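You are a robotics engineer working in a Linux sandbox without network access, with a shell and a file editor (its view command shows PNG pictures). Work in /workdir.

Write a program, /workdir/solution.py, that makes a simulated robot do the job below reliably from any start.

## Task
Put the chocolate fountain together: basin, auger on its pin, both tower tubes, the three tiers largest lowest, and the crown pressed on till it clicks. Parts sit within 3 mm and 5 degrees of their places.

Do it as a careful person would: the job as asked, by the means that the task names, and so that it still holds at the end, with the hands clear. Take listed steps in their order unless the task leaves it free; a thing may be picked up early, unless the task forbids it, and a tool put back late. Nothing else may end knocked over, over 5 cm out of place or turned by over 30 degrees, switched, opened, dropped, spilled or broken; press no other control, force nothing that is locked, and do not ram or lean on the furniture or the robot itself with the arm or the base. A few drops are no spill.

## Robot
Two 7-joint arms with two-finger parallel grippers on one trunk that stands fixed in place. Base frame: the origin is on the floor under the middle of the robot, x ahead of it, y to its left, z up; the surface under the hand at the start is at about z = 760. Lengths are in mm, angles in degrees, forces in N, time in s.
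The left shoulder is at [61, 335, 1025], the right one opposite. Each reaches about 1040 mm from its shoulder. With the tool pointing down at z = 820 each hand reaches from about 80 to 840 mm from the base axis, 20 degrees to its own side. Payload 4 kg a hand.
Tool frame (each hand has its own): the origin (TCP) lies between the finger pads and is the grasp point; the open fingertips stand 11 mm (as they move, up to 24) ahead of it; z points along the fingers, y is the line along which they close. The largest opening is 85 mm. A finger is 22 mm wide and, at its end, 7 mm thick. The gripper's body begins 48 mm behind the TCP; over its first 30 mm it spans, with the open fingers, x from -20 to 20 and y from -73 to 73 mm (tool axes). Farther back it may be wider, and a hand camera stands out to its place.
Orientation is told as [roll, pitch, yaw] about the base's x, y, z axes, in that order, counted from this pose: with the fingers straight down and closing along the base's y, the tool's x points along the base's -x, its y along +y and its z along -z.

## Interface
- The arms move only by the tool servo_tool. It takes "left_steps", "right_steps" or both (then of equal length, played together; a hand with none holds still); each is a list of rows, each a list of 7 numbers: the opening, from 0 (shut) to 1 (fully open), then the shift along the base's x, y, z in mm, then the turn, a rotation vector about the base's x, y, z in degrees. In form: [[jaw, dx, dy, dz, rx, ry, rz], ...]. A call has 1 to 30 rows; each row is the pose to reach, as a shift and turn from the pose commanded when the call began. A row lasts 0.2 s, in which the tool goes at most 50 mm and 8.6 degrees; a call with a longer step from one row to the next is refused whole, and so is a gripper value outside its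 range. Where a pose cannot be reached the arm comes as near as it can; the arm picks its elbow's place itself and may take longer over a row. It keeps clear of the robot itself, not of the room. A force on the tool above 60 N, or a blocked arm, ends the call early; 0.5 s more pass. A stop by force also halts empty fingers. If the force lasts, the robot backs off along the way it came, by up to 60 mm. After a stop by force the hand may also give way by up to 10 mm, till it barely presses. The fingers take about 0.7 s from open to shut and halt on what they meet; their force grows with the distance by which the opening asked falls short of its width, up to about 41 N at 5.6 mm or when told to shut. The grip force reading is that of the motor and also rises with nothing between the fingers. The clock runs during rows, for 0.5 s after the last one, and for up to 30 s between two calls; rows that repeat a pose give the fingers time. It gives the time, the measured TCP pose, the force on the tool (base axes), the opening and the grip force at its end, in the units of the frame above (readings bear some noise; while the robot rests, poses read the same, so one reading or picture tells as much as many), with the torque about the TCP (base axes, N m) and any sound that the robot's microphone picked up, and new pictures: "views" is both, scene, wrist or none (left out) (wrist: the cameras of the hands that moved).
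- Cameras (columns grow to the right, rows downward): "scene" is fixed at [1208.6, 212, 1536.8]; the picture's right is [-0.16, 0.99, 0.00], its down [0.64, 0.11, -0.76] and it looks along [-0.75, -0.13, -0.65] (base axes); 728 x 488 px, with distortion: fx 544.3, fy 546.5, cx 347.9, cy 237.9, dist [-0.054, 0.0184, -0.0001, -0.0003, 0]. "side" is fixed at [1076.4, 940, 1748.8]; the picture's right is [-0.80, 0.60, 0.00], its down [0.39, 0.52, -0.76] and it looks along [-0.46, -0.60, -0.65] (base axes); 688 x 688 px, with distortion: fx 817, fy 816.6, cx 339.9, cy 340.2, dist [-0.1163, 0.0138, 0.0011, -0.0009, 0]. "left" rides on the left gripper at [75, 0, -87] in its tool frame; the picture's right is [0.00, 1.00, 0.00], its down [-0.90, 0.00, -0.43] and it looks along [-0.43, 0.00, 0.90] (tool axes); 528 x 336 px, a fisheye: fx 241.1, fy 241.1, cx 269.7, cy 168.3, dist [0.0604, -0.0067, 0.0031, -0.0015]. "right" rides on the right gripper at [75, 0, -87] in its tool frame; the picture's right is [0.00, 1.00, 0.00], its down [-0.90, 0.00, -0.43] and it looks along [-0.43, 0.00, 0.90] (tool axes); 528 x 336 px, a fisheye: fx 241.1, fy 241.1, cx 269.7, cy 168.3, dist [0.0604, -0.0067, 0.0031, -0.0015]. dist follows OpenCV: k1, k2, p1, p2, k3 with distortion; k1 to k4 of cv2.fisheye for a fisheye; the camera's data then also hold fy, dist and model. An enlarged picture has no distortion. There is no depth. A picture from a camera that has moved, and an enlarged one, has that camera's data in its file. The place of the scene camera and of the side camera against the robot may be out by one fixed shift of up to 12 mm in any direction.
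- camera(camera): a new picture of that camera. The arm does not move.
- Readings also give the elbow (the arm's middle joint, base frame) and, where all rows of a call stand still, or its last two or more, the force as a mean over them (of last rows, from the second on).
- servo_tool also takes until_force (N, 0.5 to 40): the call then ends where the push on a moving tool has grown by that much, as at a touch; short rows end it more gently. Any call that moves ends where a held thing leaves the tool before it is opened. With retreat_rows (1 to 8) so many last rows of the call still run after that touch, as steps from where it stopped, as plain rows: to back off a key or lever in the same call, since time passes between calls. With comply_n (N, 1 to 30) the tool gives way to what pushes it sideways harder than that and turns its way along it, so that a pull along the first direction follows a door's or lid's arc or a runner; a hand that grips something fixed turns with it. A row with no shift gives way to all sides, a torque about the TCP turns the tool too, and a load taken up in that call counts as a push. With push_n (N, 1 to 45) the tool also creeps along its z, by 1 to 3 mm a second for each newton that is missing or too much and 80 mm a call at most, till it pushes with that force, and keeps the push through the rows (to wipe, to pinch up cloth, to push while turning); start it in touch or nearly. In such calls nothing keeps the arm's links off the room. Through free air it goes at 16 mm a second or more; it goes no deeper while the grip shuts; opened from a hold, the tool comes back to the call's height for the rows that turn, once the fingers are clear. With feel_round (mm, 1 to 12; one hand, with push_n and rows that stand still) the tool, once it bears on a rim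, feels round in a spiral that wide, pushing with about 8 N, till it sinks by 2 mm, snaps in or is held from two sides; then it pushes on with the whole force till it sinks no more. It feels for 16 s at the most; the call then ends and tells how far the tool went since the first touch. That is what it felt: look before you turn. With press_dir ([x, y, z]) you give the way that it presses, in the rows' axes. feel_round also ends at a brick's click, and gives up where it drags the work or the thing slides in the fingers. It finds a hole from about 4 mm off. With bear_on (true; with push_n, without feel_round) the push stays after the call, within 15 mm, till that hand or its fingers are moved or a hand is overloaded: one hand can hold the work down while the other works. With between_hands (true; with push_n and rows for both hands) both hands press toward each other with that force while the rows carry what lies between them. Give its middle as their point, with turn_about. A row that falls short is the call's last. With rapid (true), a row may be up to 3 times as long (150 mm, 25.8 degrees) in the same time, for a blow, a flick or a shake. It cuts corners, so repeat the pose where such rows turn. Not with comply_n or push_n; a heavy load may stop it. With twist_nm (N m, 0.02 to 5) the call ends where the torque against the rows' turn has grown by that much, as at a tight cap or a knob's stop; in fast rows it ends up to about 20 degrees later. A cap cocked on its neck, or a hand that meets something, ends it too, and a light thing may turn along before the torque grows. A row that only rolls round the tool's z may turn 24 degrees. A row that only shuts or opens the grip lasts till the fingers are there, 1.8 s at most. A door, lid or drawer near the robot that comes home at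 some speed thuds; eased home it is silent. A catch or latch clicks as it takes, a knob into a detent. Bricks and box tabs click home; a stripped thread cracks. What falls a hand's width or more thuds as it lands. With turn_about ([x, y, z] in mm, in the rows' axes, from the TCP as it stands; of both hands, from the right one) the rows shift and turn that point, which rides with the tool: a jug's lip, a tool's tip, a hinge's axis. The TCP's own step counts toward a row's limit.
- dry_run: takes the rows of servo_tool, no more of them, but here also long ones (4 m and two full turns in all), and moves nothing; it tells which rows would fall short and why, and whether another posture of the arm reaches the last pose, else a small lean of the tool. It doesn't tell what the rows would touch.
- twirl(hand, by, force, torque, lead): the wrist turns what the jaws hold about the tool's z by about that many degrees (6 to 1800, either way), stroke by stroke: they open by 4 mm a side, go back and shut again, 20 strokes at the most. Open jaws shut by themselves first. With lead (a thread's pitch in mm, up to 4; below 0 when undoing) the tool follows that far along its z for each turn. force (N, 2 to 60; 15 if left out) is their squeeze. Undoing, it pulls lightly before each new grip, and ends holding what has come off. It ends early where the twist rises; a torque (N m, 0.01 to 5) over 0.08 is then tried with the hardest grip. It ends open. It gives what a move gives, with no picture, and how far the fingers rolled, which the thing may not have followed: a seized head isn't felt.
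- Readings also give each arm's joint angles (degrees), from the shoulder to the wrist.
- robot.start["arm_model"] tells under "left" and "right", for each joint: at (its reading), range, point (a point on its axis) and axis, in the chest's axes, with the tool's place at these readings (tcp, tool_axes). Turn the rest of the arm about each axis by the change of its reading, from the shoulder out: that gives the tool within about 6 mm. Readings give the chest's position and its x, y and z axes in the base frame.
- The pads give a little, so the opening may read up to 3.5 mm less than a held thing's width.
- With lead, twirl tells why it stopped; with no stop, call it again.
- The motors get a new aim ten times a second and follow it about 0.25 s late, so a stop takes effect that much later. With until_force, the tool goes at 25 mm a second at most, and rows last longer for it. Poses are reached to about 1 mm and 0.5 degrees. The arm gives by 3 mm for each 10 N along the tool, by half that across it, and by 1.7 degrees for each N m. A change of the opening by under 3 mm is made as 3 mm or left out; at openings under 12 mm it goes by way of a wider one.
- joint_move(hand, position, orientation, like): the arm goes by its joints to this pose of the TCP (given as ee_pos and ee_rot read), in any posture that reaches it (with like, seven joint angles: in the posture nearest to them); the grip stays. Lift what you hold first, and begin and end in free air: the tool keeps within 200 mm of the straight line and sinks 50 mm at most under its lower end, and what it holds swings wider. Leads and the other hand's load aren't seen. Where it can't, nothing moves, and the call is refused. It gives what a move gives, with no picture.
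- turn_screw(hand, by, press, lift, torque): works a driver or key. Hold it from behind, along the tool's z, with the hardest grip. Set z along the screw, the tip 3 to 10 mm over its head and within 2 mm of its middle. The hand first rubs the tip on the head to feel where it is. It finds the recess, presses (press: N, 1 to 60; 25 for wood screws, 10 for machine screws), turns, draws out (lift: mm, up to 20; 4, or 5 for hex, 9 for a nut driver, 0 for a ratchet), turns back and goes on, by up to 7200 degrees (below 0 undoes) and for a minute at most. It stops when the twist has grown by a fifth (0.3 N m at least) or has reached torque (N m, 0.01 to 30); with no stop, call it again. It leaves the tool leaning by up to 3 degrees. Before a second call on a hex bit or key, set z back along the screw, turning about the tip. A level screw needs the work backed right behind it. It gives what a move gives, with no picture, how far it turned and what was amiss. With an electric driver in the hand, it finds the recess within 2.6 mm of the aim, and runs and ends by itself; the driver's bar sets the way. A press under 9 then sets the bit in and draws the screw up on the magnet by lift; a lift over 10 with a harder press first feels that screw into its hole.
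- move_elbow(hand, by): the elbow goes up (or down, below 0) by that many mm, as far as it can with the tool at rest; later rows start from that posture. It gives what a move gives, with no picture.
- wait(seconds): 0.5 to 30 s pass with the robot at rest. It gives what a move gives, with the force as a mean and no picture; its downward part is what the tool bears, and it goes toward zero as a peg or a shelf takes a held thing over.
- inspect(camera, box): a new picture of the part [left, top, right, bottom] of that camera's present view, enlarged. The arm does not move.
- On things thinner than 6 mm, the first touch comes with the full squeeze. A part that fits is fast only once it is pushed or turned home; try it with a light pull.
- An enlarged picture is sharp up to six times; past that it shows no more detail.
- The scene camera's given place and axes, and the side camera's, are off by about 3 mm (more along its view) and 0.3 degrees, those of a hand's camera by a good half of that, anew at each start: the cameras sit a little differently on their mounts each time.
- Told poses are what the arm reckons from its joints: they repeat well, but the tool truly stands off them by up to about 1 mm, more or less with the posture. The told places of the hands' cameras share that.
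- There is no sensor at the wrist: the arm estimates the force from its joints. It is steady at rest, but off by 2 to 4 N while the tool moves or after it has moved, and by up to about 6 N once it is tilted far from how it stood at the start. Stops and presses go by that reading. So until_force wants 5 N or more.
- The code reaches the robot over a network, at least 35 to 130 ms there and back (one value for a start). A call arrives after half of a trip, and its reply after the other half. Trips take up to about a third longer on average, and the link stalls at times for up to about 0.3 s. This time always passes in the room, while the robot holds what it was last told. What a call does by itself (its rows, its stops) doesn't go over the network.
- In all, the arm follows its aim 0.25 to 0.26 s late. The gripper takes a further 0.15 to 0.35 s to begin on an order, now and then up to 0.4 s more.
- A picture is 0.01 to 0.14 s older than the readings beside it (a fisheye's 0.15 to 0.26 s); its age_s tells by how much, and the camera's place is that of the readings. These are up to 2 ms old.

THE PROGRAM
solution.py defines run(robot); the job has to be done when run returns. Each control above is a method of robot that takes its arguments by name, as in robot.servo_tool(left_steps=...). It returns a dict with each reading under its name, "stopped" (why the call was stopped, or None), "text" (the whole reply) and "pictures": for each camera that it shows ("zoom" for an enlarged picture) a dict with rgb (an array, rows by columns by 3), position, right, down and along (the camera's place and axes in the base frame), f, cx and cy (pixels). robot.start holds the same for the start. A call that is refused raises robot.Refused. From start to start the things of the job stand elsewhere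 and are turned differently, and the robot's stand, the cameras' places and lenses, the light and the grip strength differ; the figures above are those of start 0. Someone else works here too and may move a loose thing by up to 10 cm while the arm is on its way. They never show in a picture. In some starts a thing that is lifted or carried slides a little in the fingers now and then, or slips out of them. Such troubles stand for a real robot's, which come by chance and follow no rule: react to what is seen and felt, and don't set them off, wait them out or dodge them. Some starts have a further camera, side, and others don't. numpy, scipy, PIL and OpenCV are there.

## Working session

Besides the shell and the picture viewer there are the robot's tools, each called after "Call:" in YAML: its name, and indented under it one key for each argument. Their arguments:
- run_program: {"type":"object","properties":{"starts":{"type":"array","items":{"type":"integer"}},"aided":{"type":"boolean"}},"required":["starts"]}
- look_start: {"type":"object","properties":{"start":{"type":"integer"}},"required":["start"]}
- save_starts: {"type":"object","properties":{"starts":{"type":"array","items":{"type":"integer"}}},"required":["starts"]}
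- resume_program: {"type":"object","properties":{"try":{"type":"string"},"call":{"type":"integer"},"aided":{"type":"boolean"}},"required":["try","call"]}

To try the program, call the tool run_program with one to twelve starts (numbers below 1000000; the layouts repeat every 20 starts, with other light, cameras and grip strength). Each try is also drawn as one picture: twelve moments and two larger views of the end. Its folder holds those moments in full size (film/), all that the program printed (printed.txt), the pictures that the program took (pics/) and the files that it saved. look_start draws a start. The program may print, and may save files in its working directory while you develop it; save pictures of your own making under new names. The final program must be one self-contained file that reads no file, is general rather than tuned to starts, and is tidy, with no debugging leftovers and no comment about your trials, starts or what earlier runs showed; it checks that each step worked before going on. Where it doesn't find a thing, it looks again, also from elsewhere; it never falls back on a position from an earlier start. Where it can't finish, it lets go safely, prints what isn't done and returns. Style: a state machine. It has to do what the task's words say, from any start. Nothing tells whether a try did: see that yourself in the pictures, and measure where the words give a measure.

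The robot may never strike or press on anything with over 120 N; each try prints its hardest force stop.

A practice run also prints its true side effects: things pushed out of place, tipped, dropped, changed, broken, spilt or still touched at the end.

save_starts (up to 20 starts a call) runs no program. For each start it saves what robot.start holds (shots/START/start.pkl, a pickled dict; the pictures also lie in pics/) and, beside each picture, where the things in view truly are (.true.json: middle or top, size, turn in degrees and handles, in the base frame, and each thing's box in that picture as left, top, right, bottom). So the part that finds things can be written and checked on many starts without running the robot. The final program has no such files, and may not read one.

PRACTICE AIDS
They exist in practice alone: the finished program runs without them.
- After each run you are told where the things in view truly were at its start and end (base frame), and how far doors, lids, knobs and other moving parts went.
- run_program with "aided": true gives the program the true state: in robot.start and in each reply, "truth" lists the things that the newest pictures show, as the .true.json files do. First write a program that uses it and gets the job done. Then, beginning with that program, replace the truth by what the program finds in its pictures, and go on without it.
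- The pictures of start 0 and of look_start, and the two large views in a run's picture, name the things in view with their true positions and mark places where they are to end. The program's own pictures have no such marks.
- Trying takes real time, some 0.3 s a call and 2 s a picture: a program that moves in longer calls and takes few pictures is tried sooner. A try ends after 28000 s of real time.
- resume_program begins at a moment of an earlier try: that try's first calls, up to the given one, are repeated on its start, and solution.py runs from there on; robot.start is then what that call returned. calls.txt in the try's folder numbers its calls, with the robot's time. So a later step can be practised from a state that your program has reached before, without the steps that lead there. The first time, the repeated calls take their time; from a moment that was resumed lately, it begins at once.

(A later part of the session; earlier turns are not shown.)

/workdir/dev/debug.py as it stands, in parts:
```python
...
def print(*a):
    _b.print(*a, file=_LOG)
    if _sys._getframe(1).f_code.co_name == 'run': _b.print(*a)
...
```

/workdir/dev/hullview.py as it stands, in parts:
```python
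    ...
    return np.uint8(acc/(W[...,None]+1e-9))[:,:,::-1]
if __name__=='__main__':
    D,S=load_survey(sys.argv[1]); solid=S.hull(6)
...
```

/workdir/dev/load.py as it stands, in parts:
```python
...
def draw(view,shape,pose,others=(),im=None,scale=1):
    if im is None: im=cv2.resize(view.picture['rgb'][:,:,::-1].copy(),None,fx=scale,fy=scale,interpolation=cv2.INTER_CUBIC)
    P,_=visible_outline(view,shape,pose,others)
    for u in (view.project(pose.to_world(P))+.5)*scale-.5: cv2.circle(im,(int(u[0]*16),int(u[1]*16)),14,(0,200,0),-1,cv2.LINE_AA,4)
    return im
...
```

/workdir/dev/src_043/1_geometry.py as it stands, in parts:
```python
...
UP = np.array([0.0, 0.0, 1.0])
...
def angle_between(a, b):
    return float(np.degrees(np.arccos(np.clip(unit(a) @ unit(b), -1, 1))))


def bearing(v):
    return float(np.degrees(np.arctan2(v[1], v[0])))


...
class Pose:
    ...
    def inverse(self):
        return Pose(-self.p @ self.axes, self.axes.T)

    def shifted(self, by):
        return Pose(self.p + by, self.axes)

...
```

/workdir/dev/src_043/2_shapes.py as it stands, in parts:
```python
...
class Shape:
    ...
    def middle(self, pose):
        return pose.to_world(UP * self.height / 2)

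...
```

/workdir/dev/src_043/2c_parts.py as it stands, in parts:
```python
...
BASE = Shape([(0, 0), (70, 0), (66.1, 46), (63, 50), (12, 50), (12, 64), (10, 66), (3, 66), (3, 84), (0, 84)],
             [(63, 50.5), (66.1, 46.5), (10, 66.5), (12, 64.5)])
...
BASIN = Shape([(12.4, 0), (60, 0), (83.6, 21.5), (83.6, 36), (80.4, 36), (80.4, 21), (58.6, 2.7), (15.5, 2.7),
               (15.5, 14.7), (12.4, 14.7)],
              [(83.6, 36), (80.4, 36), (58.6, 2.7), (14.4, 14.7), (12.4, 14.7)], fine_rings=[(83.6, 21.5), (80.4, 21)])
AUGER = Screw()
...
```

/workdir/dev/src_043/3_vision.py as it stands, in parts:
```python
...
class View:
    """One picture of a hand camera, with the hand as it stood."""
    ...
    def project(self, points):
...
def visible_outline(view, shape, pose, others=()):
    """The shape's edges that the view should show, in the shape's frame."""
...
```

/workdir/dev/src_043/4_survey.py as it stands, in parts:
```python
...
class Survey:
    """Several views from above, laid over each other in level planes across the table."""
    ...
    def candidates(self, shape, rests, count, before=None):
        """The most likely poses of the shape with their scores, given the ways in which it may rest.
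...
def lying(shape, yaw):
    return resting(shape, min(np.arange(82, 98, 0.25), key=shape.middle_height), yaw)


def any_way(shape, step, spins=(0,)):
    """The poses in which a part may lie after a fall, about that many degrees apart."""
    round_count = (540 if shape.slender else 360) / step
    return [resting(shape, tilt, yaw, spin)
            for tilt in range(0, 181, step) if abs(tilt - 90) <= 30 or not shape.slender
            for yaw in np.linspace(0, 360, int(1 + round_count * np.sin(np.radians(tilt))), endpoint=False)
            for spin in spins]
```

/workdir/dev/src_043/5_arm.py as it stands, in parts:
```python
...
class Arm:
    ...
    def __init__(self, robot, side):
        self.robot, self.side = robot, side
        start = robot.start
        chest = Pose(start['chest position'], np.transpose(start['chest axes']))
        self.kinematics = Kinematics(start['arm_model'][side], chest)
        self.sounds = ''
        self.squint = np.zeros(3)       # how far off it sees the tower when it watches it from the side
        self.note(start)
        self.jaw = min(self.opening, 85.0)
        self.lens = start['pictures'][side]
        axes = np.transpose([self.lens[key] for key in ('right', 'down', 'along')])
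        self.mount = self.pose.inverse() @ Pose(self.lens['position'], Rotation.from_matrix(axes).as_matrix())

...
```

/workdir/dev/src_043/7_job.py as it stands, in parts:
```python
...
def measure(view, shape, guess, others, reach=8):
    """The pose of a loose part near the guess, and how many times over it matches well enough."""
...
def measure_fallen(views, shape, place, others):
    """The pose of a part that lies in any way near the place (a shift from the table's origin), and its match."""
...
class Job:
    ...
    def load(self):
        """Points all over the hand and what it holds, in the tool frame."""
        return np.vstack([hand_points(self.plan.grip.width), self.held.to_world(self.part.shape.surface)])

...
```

View /workdir/runs/043_start147/film.png

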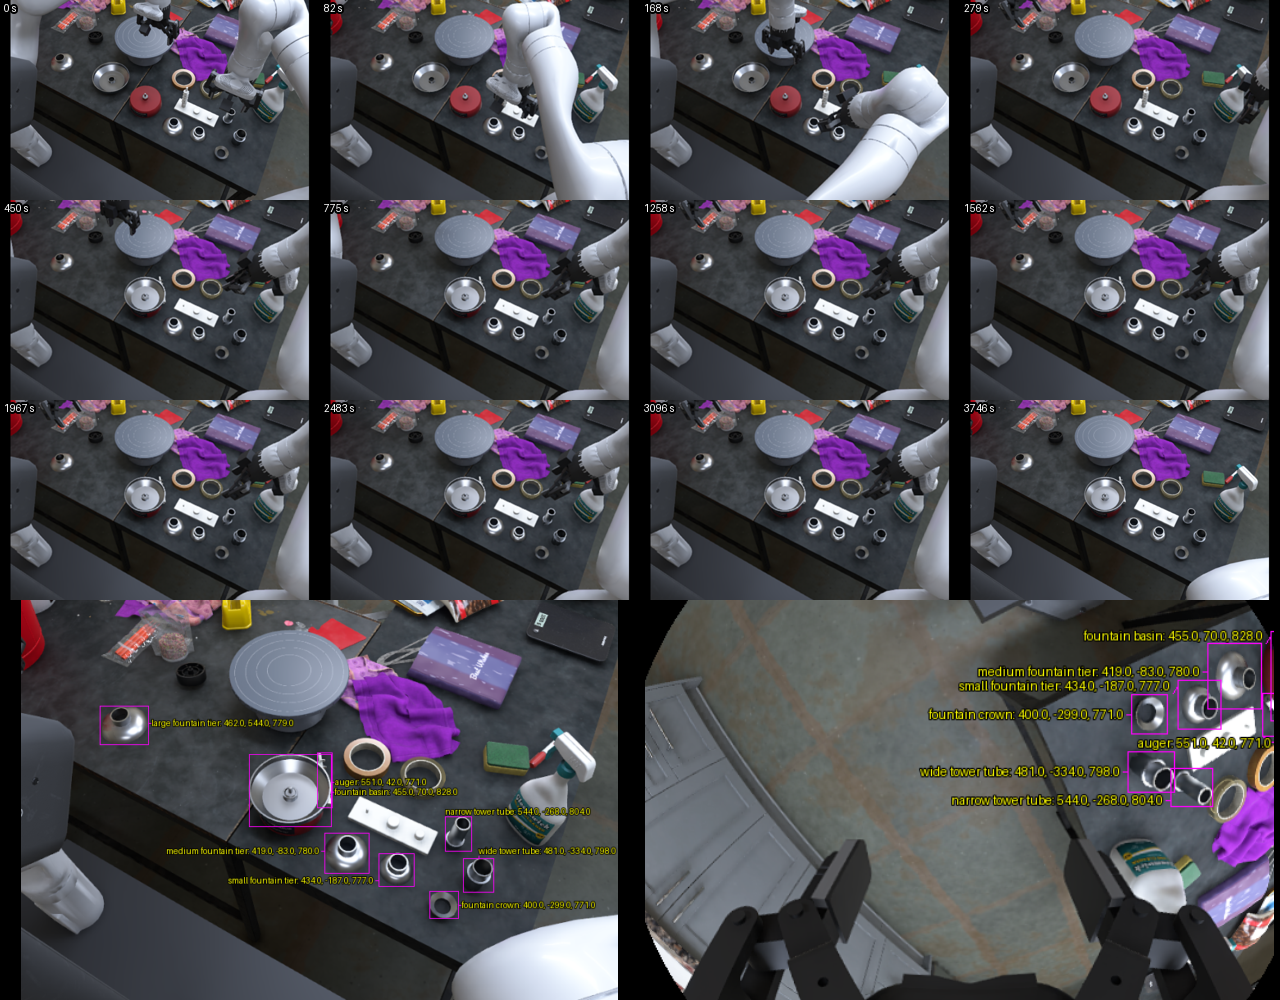

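```bash
cd /workdir/dev; cat > t56.py <<'E'
from hullview import *
import json,time
P='../runs/043_start147/pics/'
MOUNT=Pose([75,0,-87],Rotation.from_matrix(np.array([[0,1,0],[-.904,0,-.427],[-.427,0,.904]]).T).as_matrix())
def view(f):
    d=json.load(open(f[:-4]+'.json')); d['rgb']=cv2.imread(f)[:,:,::-1].copy()
    C=Pose(d['position'],Rotation.from_matrix(np.array([d['right'],d['down'],d['along']]).T).as_matrix())
    return View(d,C,C@MOUNT.inverse(),85)
fs=sorted(glob.glob(P+'*.png'),key=lambda f:int(os.path.basename(f).split('_')[0]))
fs=[f for f in fs if not os.path.basename(f).startswith('000')]
wide=[f for f in fs if 'zoom' not in f]
SUR=[Survey([view(f) for f in wide[k:k+14]]) for k in range(0,56,14)]
axis=np.array([455,70,760.]); true=np.array([551,42,771.])
if __name__=='__main__':
    zs=[f for f in fs if 'zoom' in f and 278<int(os.path.basename(f).split('_')[0])<660]; ims=[]
    for f in zs:
        v=view(f); uv=v.project(true[None])[0]; h,w=v.picture['rgb'].shape[:2]
        if w*.15<uv[0]<w*.85 and h*.15<uv[1]<h*.85:
            im=cv2.resize(cv2.imread(f),(300,300)); cv2.putText(im,os.path.basename(f)[:3],(4,18),0,.6,(0,0,255),2); ims.append(im)
    print(len(zs),len(ims)); ims=ims[:16]
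    while len(ims)%4 or not ims: ims.append(np.zeros((300,300,3),np.uint8))
    cv2.imwrite('e1.png',np.vstack([np.hstack(ims[i:i+4]) for i in range(0,len(ims),4)]))
    for S in SUR[1:]:
        t0=time.time(); out=[]
        for score,pose in S.candidates(AUGER,any_way(AUGER,15),20,SUR[0]):
            m=AUGER.middle(pose); out.append(f"({m[0]:.0f},{m[1]:.0f} r{np.hypot(*(m-axis)[:2]):.0f} y{bearing(pose.z):.0f} t{angle_between(pose.z,UP):.0f}){score:.2f}"+('***' if np.hypot(*(m-true)[:2])<45 else ''))
        print(' '.join(out),round(time.time()-t0)); S.layers.clear()
E
python t56.py; sed -n '/^class View/,/^def /p' ../src/3_vision.py; sed -n '/^def fit/,/^def /p' ../src/3_vision.py; sed -n '/^def visible_outline/,/^def /p' ../src/3_vision.py
```

```text
80 19
(564,50 r111 y-146 t90)0.55*** (740,642 r639 y45 t120)0.47 (808,390 r476 y22 t120)0.43 (732,342 r388 y-11 t120)0.42 (732,-386 r534 y-34 t120)0.34 (752,302 r377 y-175 t75)0.33 (860,306 r469 y-103 t75)0.33 (860,274 r453 y-103 t75)0.33 (424,-2 r78 y169 t120)0.32 (740,-278 r450 y123 t75)0.32 (860,22 r408 y103 t75)0.31 (860,338 r486 y-103 t75)0.31 (692,690 r664 y45 t120)0.31 (860,78 r405 y103 t75)0.31 (860,126 r409 y103 t75)0.31 (840,-378 r591 y0 t120)0.30 (860,170 r417 y103 t75)0.30 (792,338 r431 y-175 t90)0.30 (804,150 r358 y45 t120)0.29 (804,602 r636 y175 t75)0.29 35
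(556,42 r105 y41 t105)0.49*** (848,482 r569 y-112 t60)0.41 (744,626 r627 y56 t120)0.40 (468,142 r73 y-11 t120)0.38 (784,390 r459 y0 t105)0.38 (436,142 r74 y-169 t120)0.37 (896,186 r456 y90 t120)0.32 (752,666 r666 y-103 t75)0.30 (388,62 r67 y101 t120)0.29 (896,326 r510 y68 t120)0.29 (456,-26 r96 y-135 t120)0.28 (884,246 r464 y90 t120)0.28 (700,-422 r550 y103 t105)0.27 (688,-374 r501 y-67 t120)0.27 (852,214 r422 y165 t105)0.26 (700,670 r648 y68 t120)0.26 (476,94 r32 y-79 t120)0.26 (896,46 r442 y34 t120)0.26 (468,34 r38 y-10 t90)0.26 (660,306 r313 y34 t120)0.25 30
(556,46 r104 y-146 t90)0.56*** (488,138 r76 y-22 t120)0.41 (480,86 r30 y-79 t120)0.26 (420,62 r36 y62 t75)0.24 (496,346 r279 y-10 t75)0.23 (404,258 r195 y-82 t75)0.21 (512,-42 r126 y93 t105)0.21 (444,190 r121 y124 t120)0.20 (836,-366 r579 y-11 t120)0.20 (868,-378 r609 y154 t75)0.19 (468,246 r176 y56 t120)0.19 (512,-118 r196 y-82 t75)0.18 (500,194 r132 y0 t75)0.18 (724,634 r625 y79 t120)0.18 (560,278 r233 y-93 t75)0.16 (376,82 r80 y112 t120)0.16 (552,230 r187 y-123 t75)0.16 (492,302 r235 y-97 t90)0.16 (516,270 r209 y-154 t75)0.15 (888,346 r513 y-103 t75)0.15 30
class View:
    """One picture of a hand camera, with the hand as it stood."""

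    def __init__(self, picture, camera, hand, opening):
        self.picture = picture
        self.camera = camera
        self.hand = hand
        self.in_the_way = [(hand, opening)]
        self.doubt = 0.0        # how far its place may be out against other views
        self.shrunk = {}

    @cached_property
    def edges(self):
        return edge_field(self.picture['rgb'], 1.1)

    def coarse_edges(self, shrink):
        if shrink not in self.shrunk:
            small = cv2.resize(self.picture['rgb'], None, fx=shrink, fy=shrink, interpolation=cv2.INTER_AREA)
            self.shrunk[shrink] = levelled(edge_field(small, 0.7), 3.0)
        return self.shrunk[shrink]

    def project(self, points):
        pic = self.picture
        local = self.camera.to_local(points)
        off_axis = np.hypot(local[..., 0], local[..., 1]) + 1e-9
        if pic.get('model') == 'fisheye':
            angle = np.minimum(np.arctan2(off_axis, local[..., 2]), 1.5)
            scale = angle * np.polyval([*pic['dist'][::-1], 1], angle ** 2) / off_axis
        else:
            scale = 1 / np.maximum(local[..., 2], 1)
        return local[..., :2] * scale[..., None] * [pic['f'], pic.get('fy', pic['f'])] + [pic['cx'], pic['cy']]

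    def pixels_per_mm(self, point):
        return self.picture['f'] / np.linalg.norm(point - self.camera.p)

    def normals(self, points, directions):
        along = unit(self.project(points + 0.1 * directions) - self.project(points))
        return along[:, ::-1] * [1, -1]

    def shows(self, points):
        """Which points lie in the picture and clear of the hands."""
        uv = self.project(points)
        shown = ((uv > 3) & (uv < np.array(self.picture['rgb'].shape[1::-1]) - 4)).all(-1)
        for hand, opening in self.in_the_way:
            shown &= ~hand_hides(opening, hand.to_local(points), hand.to_local(self.camera.p))
        return shown

    def nearest_edges(self, uv, normals, width):
        """For each point: how far along its normal the edges near it lie, and how clear they are."""
        step = max(0.5, width / 6)
        offsets = step * np.arange(-np.ceil(3 * width / step) - 1, np.ceil(3 * width / step) + 2)
        found = sample(self.edges, uv[:, None] + offsets[:, None] * normals[:, None])
        along = np.maximum((found * doubled(normals)[:, None]).sum(-1), 0)
        before, at, after = along[:, :-2], along[:, 1:-1], along[:, 2:]
        clarity = (at / (np.linalg.norm(found[:, 1:-1], axis=-1) + 1e-6)) ** 3 * at / (at + 4)
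        where = offsets[1:-1] + step * np.clip((after - before) / (2 * (2 * at - before - after) + 1e-6), -0.5, 0.5)
        weight = ((at > before) & (at >= after)) * clarity * np.exp(-0.5 * (where / width) ** 2)
        return (weight * where).sum(1) / (weight.sum(1) + 1e-9), weight.max(1)


def visible_outline(view, shape, pose, others=()):
def fit(views, shape, guesses, shifts, spread, others=(), axes=None, tries=6):
    """The pose near one of the guesses at which the shape's edges match the views best, and the match (0 to 1).

    spread is the doubt that the shifts leave: three shifts and three turns, in these axes or the shape's own.
    """
    def traces(pose):
        return [(view, *visible_outline(view, shape, pose, others)) for view in views]

    starts = []
    for guess in guesses:
        scores = shift_scores(traces(guess), guess, shifts)
        for _ in range(3):
            best = scores.argmax()
            starts.append((scores[best], guess.shifted(shifts[best])))
            scores[np.linalg.norm(shifts - shifts[best], axis=1) < 2.5] = -1
    results = []
    for score, start in sorted(starts, key=lambda s: -s[0])[:tries]:
        if score > -1:
            middle = Pose(shape.middle(start), start.axes if axes is None else axes)

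            def place(q, view=None, middle=middle, rest=middle.inverse() @ start):
                return (middle.nudged(q[:6]) @ rest).shifted(q[6:] * (view.doubt if view else 0))

            q, match = align(traces(start), place, [*spread, 1, 1, 1], ROUGH * any(view.doubt for view in views) + FINE)
            results.append((place(q), match))
    return max(results, key=lambda result: result[1])


def mount_error(views, shape, mark):
def visible_outline(view, shape, pose, others=()):
    """The shape's edges that the view should show, in the shape's frame."""
    points, directions = shape.outline(pose.to_local(view.camera.p))
    world = pose.to_world(points)
    shown = view.shows(world)
    for body, at in [(shape, pose), *others]:
        shown[shown] = ~body.hides(at.to_local(world[shown]), at.to_local(view.camera.p))
    return points[shown], directions[shown]


def align(traces, place, spread, widths):
```

View /workdir/dev/e1.png

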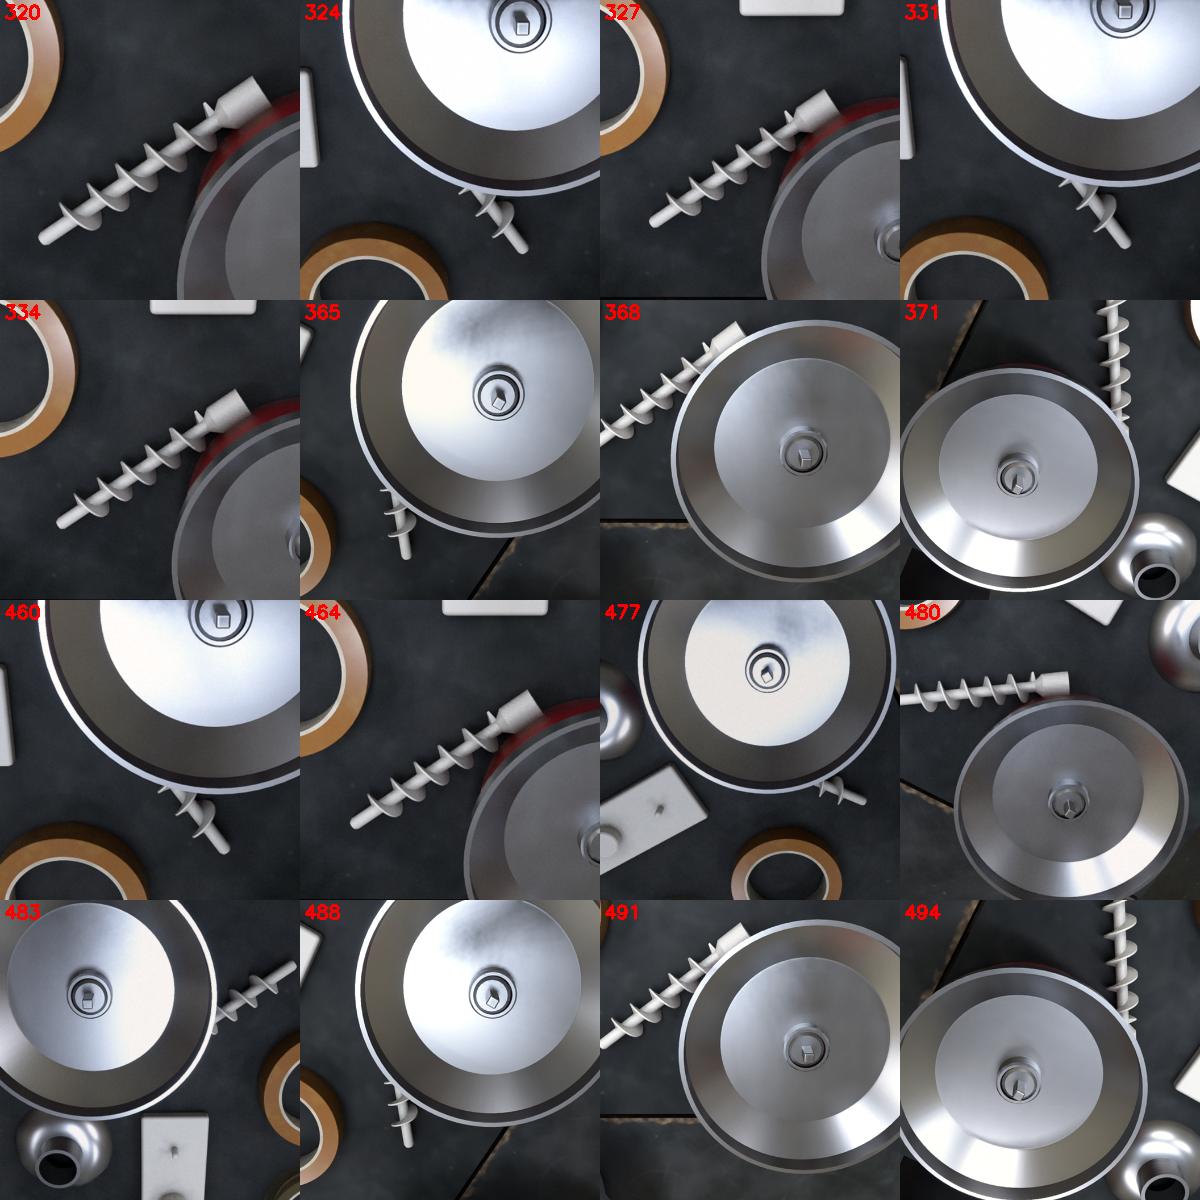

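```bash
cd /workdir/dev; cat > t57.py <<'E'
from hullview import *
import json,time
P='../runs/043_start147/pics/'
MOUNT=Pose([75,0,-87],Rotation.from_matrix(np.array([[0,1,0],[-.904,0,-.427],[-.427,0,.904]]).T).as_matrix())
def view(n):
    f=P+f'{n}_zoom.png'
    d=json.load(open(f[:-4]+'.json')); d['rgb']=cv2.imread(f)[:,:,::-1].copy()
    C=Pose(d['position'],Rotation.from_matrix(np.array([d['right'],d['down'],d['along']]).T).as_matrix())
    return View(d,C,C@MOUNT.inverse(),85)
axis=np.array([455,70,760.]); others=[(BASE,Pose(axis)),(BASIN,Pose(axis+UP*50))]
fit0=fit
def fit(views,*a,**k):
    p,m=fit0(views,*a,**k); print('    fit',len(views),AUGER.middle(p),f'tilt {angle_between(p.z,UP):.0f} yaw {bearing(p.z):.0f} m={m:.2f}',[len(visible_outline(v,AUGER,p,others)[0]) for v in views]); return p,m
import load; load.fit=fit
ims=[]
for ns,place in (((324,327),(551,42,0)),((331,334),(564,50,0)),((460,464),(556,42,0))):
    views=[view(n) for n in ns]; t0=time.time()
    p,m=measure_fallen(views,AUGER,np.array(place,float),others); print(ns,AUGER.middle(p),round(m,2),round(time.time()-t0))
    ims+=[cv2.resize(draw(v,AUGER,p,others),(400,400)) for v in views]
v=view(320); print(measure(v,AUGER,lying(AUGER,35).shifted([556,44,0]),others)[1])
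cv2.imwrite('e1.png',np.vstack([np.hstack(ims[0::2]),np.hstack(ims[1::2])]))
E
python t57.py; sed -n '/^def align/,/^def fit/p' ../src/3_vision.py
```

```text
    fit 1 [550.02  43.86 771.53] tilt 92 yaw 35 m=0.65 [77]
    fit 2 [551.71  43.41 767.43] tilt 90 yaw 36 m=0.57 [78, 203]
    fit 1 [551.83  42.37 770.33] tilt 91 yaw 36 m=0.53 [202]
    fit 2 [551.69  43.54 766.87] tilt 90 yaw 36 m=0.56 [78, 206]
(324, 327) [551.71  43.41 771.62] 0.57 86
    fit 1 [549.68  43.89 771.57] tilt 92 yaw 35 m=0.65 [79]
    fit 2 [551.56  43.41 766.68] tilt 90 yaw 36 m=0.57 [79, 205]
    fit 1 [551.53  41.91 769.97] tilt 91 yaw 36 m=0.53 [199]
    fit 2 [551.36  43.49 765.91] tilt 89 yaw 36 m=0.57 [78, 208]
(331, 334) [551.36  43.49 771.88] 0.0 79
    fit 1 [550.12  43.85 771.45] tilt 92 yaw 35 m=0.64 [77]
    fit 2 [551.75  43.44 767.03] tilt 90 yaw 36 m=0.58 [79, 206]
    fit 1 [551.75  42.02 770.29] tilt 91 yaw 36 m=0.53 [199]
    fit 2 [551.62  43.54 766.48] tilt 90 yaw 36 m=0.57 [77, 207]
(460, 464) [551.75  43.44 771.54] 0.58 74
    fit 1 [549.46  40.14 770.98] tilt 90 yaw 36 m=0.52 [214]
2.0059116926086897
def align(traces, place, spread, widths):
    """Finds the q that lays edge points on the pictures' edges, and tells how well they lie.

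    traces holds (view, points, directions), place(q, view) gives the points' frame, spread is how
    far each number of q is thought to be from zero, and widths how far to search in each round.
    """
    traces = [trace for trace in traces if len(trace[1])]
    spread = np.maximum(np.array(spread, float), 1e-4)
    q, match = np.zeros(len(spread)), [np.zeros(1)]
    for width in widths:
        stiffness, pull, match = np.diag(spread ** -2), -q / spread ** 2, []
        for view, points, directions in traces:
            pose = place(q, view)
            world = pose.to_world(points)
            scale = view.pixels_per_mm(world.mean(0))
            uv, normals = view.project(world), view.normals(world, directions @ pose.axes.T)
            offset, weight = view.nearest_edges(uv, normals, max(min(width, 1 + 2 * view.doubt) * scale, 0.7))
            moved = np.array([view.project(place(q + 0.01 * e, view).to_world(points)) for e in np.eye(len(q))])
            slope = ((moved - uv) * normals).sum(-1) / (0.01 * scale)
            stiffness += 2 * (slope * weight) @ slope.T
            pull += 2 * (slope * weight) @ (offset / scale)
            match.append(weight)
        q = q + np.linalg.solve(stiffness, pull)
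    return q, float(np.concatenate(match or [np.zeros(1)]).mean())


def shift_scores(traces, pose, shifts):
    """Roughly how well the edge points lie on the pictures' edges after each of the shifts."""
    total, count = np.zeros(len(shifts)), 1
    for view, points, directions in traces:
        if len(points):
            world = pose.to_world(points)
            shrink = 1 / np.ceil(view.pixels_per_mm(world.mean(0)) / 2)
            uv = (view.project(world + shifts[:, None]) + 0.5) * shrink - 0.5
            found = sample(view.coarse_edges(shrink), uv)
            total += (found * doubled(view.normals(world, directions @ pose.axes.T))).sum((1, 2))
            count += len(points)
    return total / count


def grid(first, second, reach, step=1.0):
    """Shifts along two directions, out to the reach."""
    steps = np.arange(-reach, reach + step / 2, step)
    return (steps[:, None, None] * first + steps[:, None] * second).reshape(-1, 3)


def level_grid(reach):
    return grid(*np.eye(3)[:2], reach)


ROUGH = (3.0, 3.0, 3.0, 2.0, 2.0, 1.5)
FINE = (1.0, 1.0, 0.7, 0.7, 0.5, 0.5, 0.35, 0.35, 0.35)


def fit(views, shape, guesses, shifts, spread, others=(), axes=None, tries=6):
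```

View /workdir/dev/e1.png

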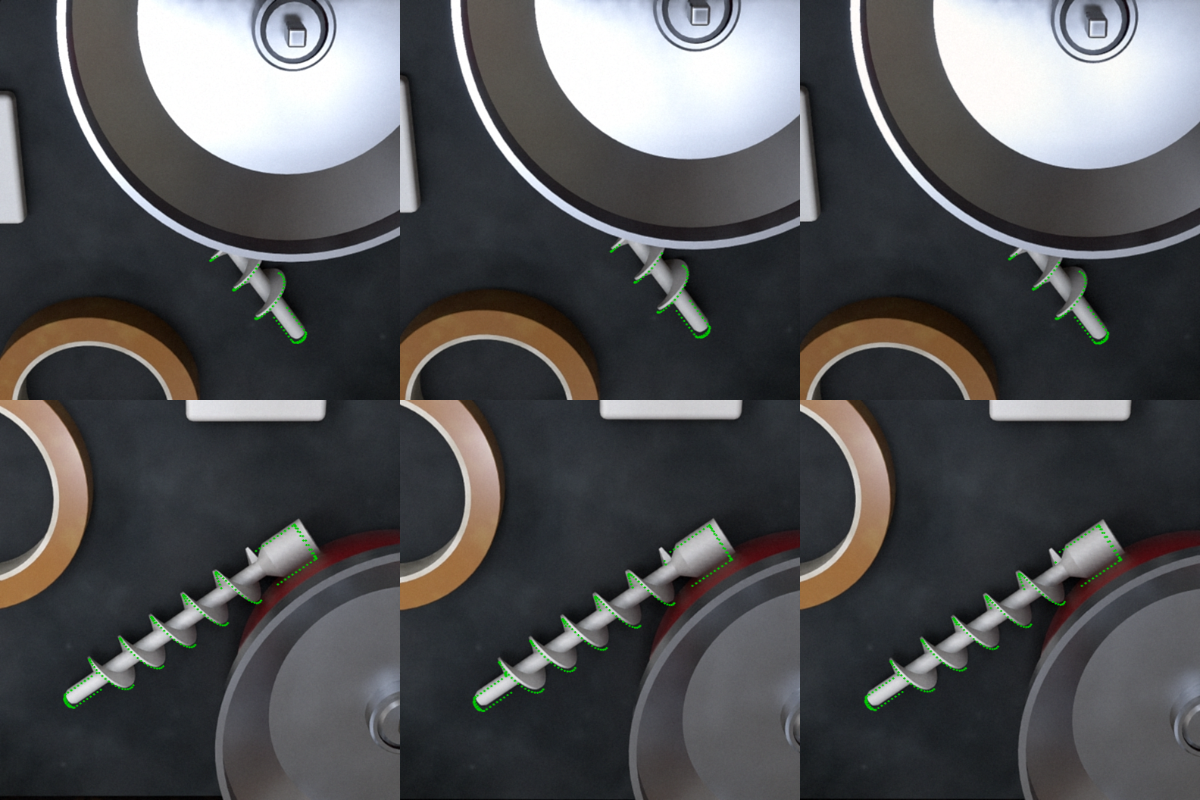

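```bash
cd /workdir; md5sum solution.py dev/final_043.py; wc -l solution.py; grep -n "gap > -5" -B40 -A25 src/7_job.py
```

```text
05dc8e7eb459eb72d181a165e78d1636  solution.py
05dc8e7eb459eb72d181a165e78d1636  dev/final_043.py
1745 solution.py
1-# ---------------------------------------------------------------------------- the job
2-
3-def rests(shape):
4-    """Sets of poses in which a loose part may be found."""
5-    if not shape.slender:
6-        return [[standing()]]
7-    return [[standing(), standing(TABLE + STAND)], [lying(shape, yaw) for yaw in range(0, 360, 10)]]
8-
9-
10-def measure(view, shape, guess, others, reach=8):
11-    """The pose of a loose part near the guess, and how many times over it matches well enough."""
12-    middle = shape.middle(guess)
13-    spins = range(0, 360, 20) if shape is AUGER else [0]
14-    if guess.upright:
15-        levels = [TABLE, TABLE + STAND] if shape.slender else [TABLE]
16-        poses = [Pose([*middle[:2], level]) for level in levels]
17-        spread, enough = [1.5, 1.5, 0.5, 0, 0, 10 * (shape is AUGER)], 0.45
18-    else:
19-        poses = [lying(shape, bearing(guess.z) + turn + end).shifted(middle * [1, 1, 0])
20-                 for turn in range(-8, 9, 4) for end in (0, 180)]
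21-        spread, enough = [1.5, 1.5, 0.5, 0.5, 0.5, 3], 0.26
22-    guesses = [pose.spun(spin) for pose in poses for spin in spins]
23-    pose, match = fit([view], shape, guesses, level_grid(reach), spread, others, np.eye(3))
24-    return pose, match / enough
25-
26-
27-def measure_fallen(views, shape, place, others):
28-    """The pose of a part that lies in any way near the place (a shift from the table's origin), and its match."""
29-    guesses = [pose.shifted(place) for pose in any_way(shape, 9, range(0, 360, 90 if shape is AUGER else 360))]
30-    found = []
31-    for view in views:
32-        rough, _ = fit([view], shape, guesses, grid(*np.eye(3)[:2], 18, 1.5), [2, 2, 3, 5, 5, 15], others, tries=15)
33-        along_sight = np.outer(np.arange(-15, 40), unit(view.camera.p - rough.p))
34-        found.append(fit(views, shape, [rough], along_sight, [1.5, 1.5, 1.5, 3, 3, 10], others))
35-    pose, match = max(found, key=lambda entry: entry[1])
36-    gap = pose.to_world(shape.surface)[:, 2].min() - TABLE
37:    return pose.shifted(-UP * gap * (gap < 2.5)), match * (gap > -5)
38-
39-
40-class Job:
41-    """The state machine: each state is a method that returns the next one."""
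42-
43-    TRIES = 7                   # for each part
44-
45-    def __init__(self, robot):
46-        self.arms = {side: Arm(robot, side) for side in SIDE}
47-        self.room = Room()
48-        self.todo = list(PARTS)
49-        self.tries = self.descents = 0
50-        self.surveys = []       # the views of each
51-        self.axis = None        # the base's foot
52-        self.pin = None         # its pose, turned as its square pin is, when that was last measured
53-        self.arm = self.plan = self.held = self.picked_at = None
54-        self.watching = False   # whether the other hand has the tower in view
55-
56-    def run(self):
57-        state = self.survey
58-        while state:
59-            try:
60-                state = state()
61-            except Trouble as trouble:
62-                print(f'{self.part.name if self.todo else "end"}: {trouble}')
```

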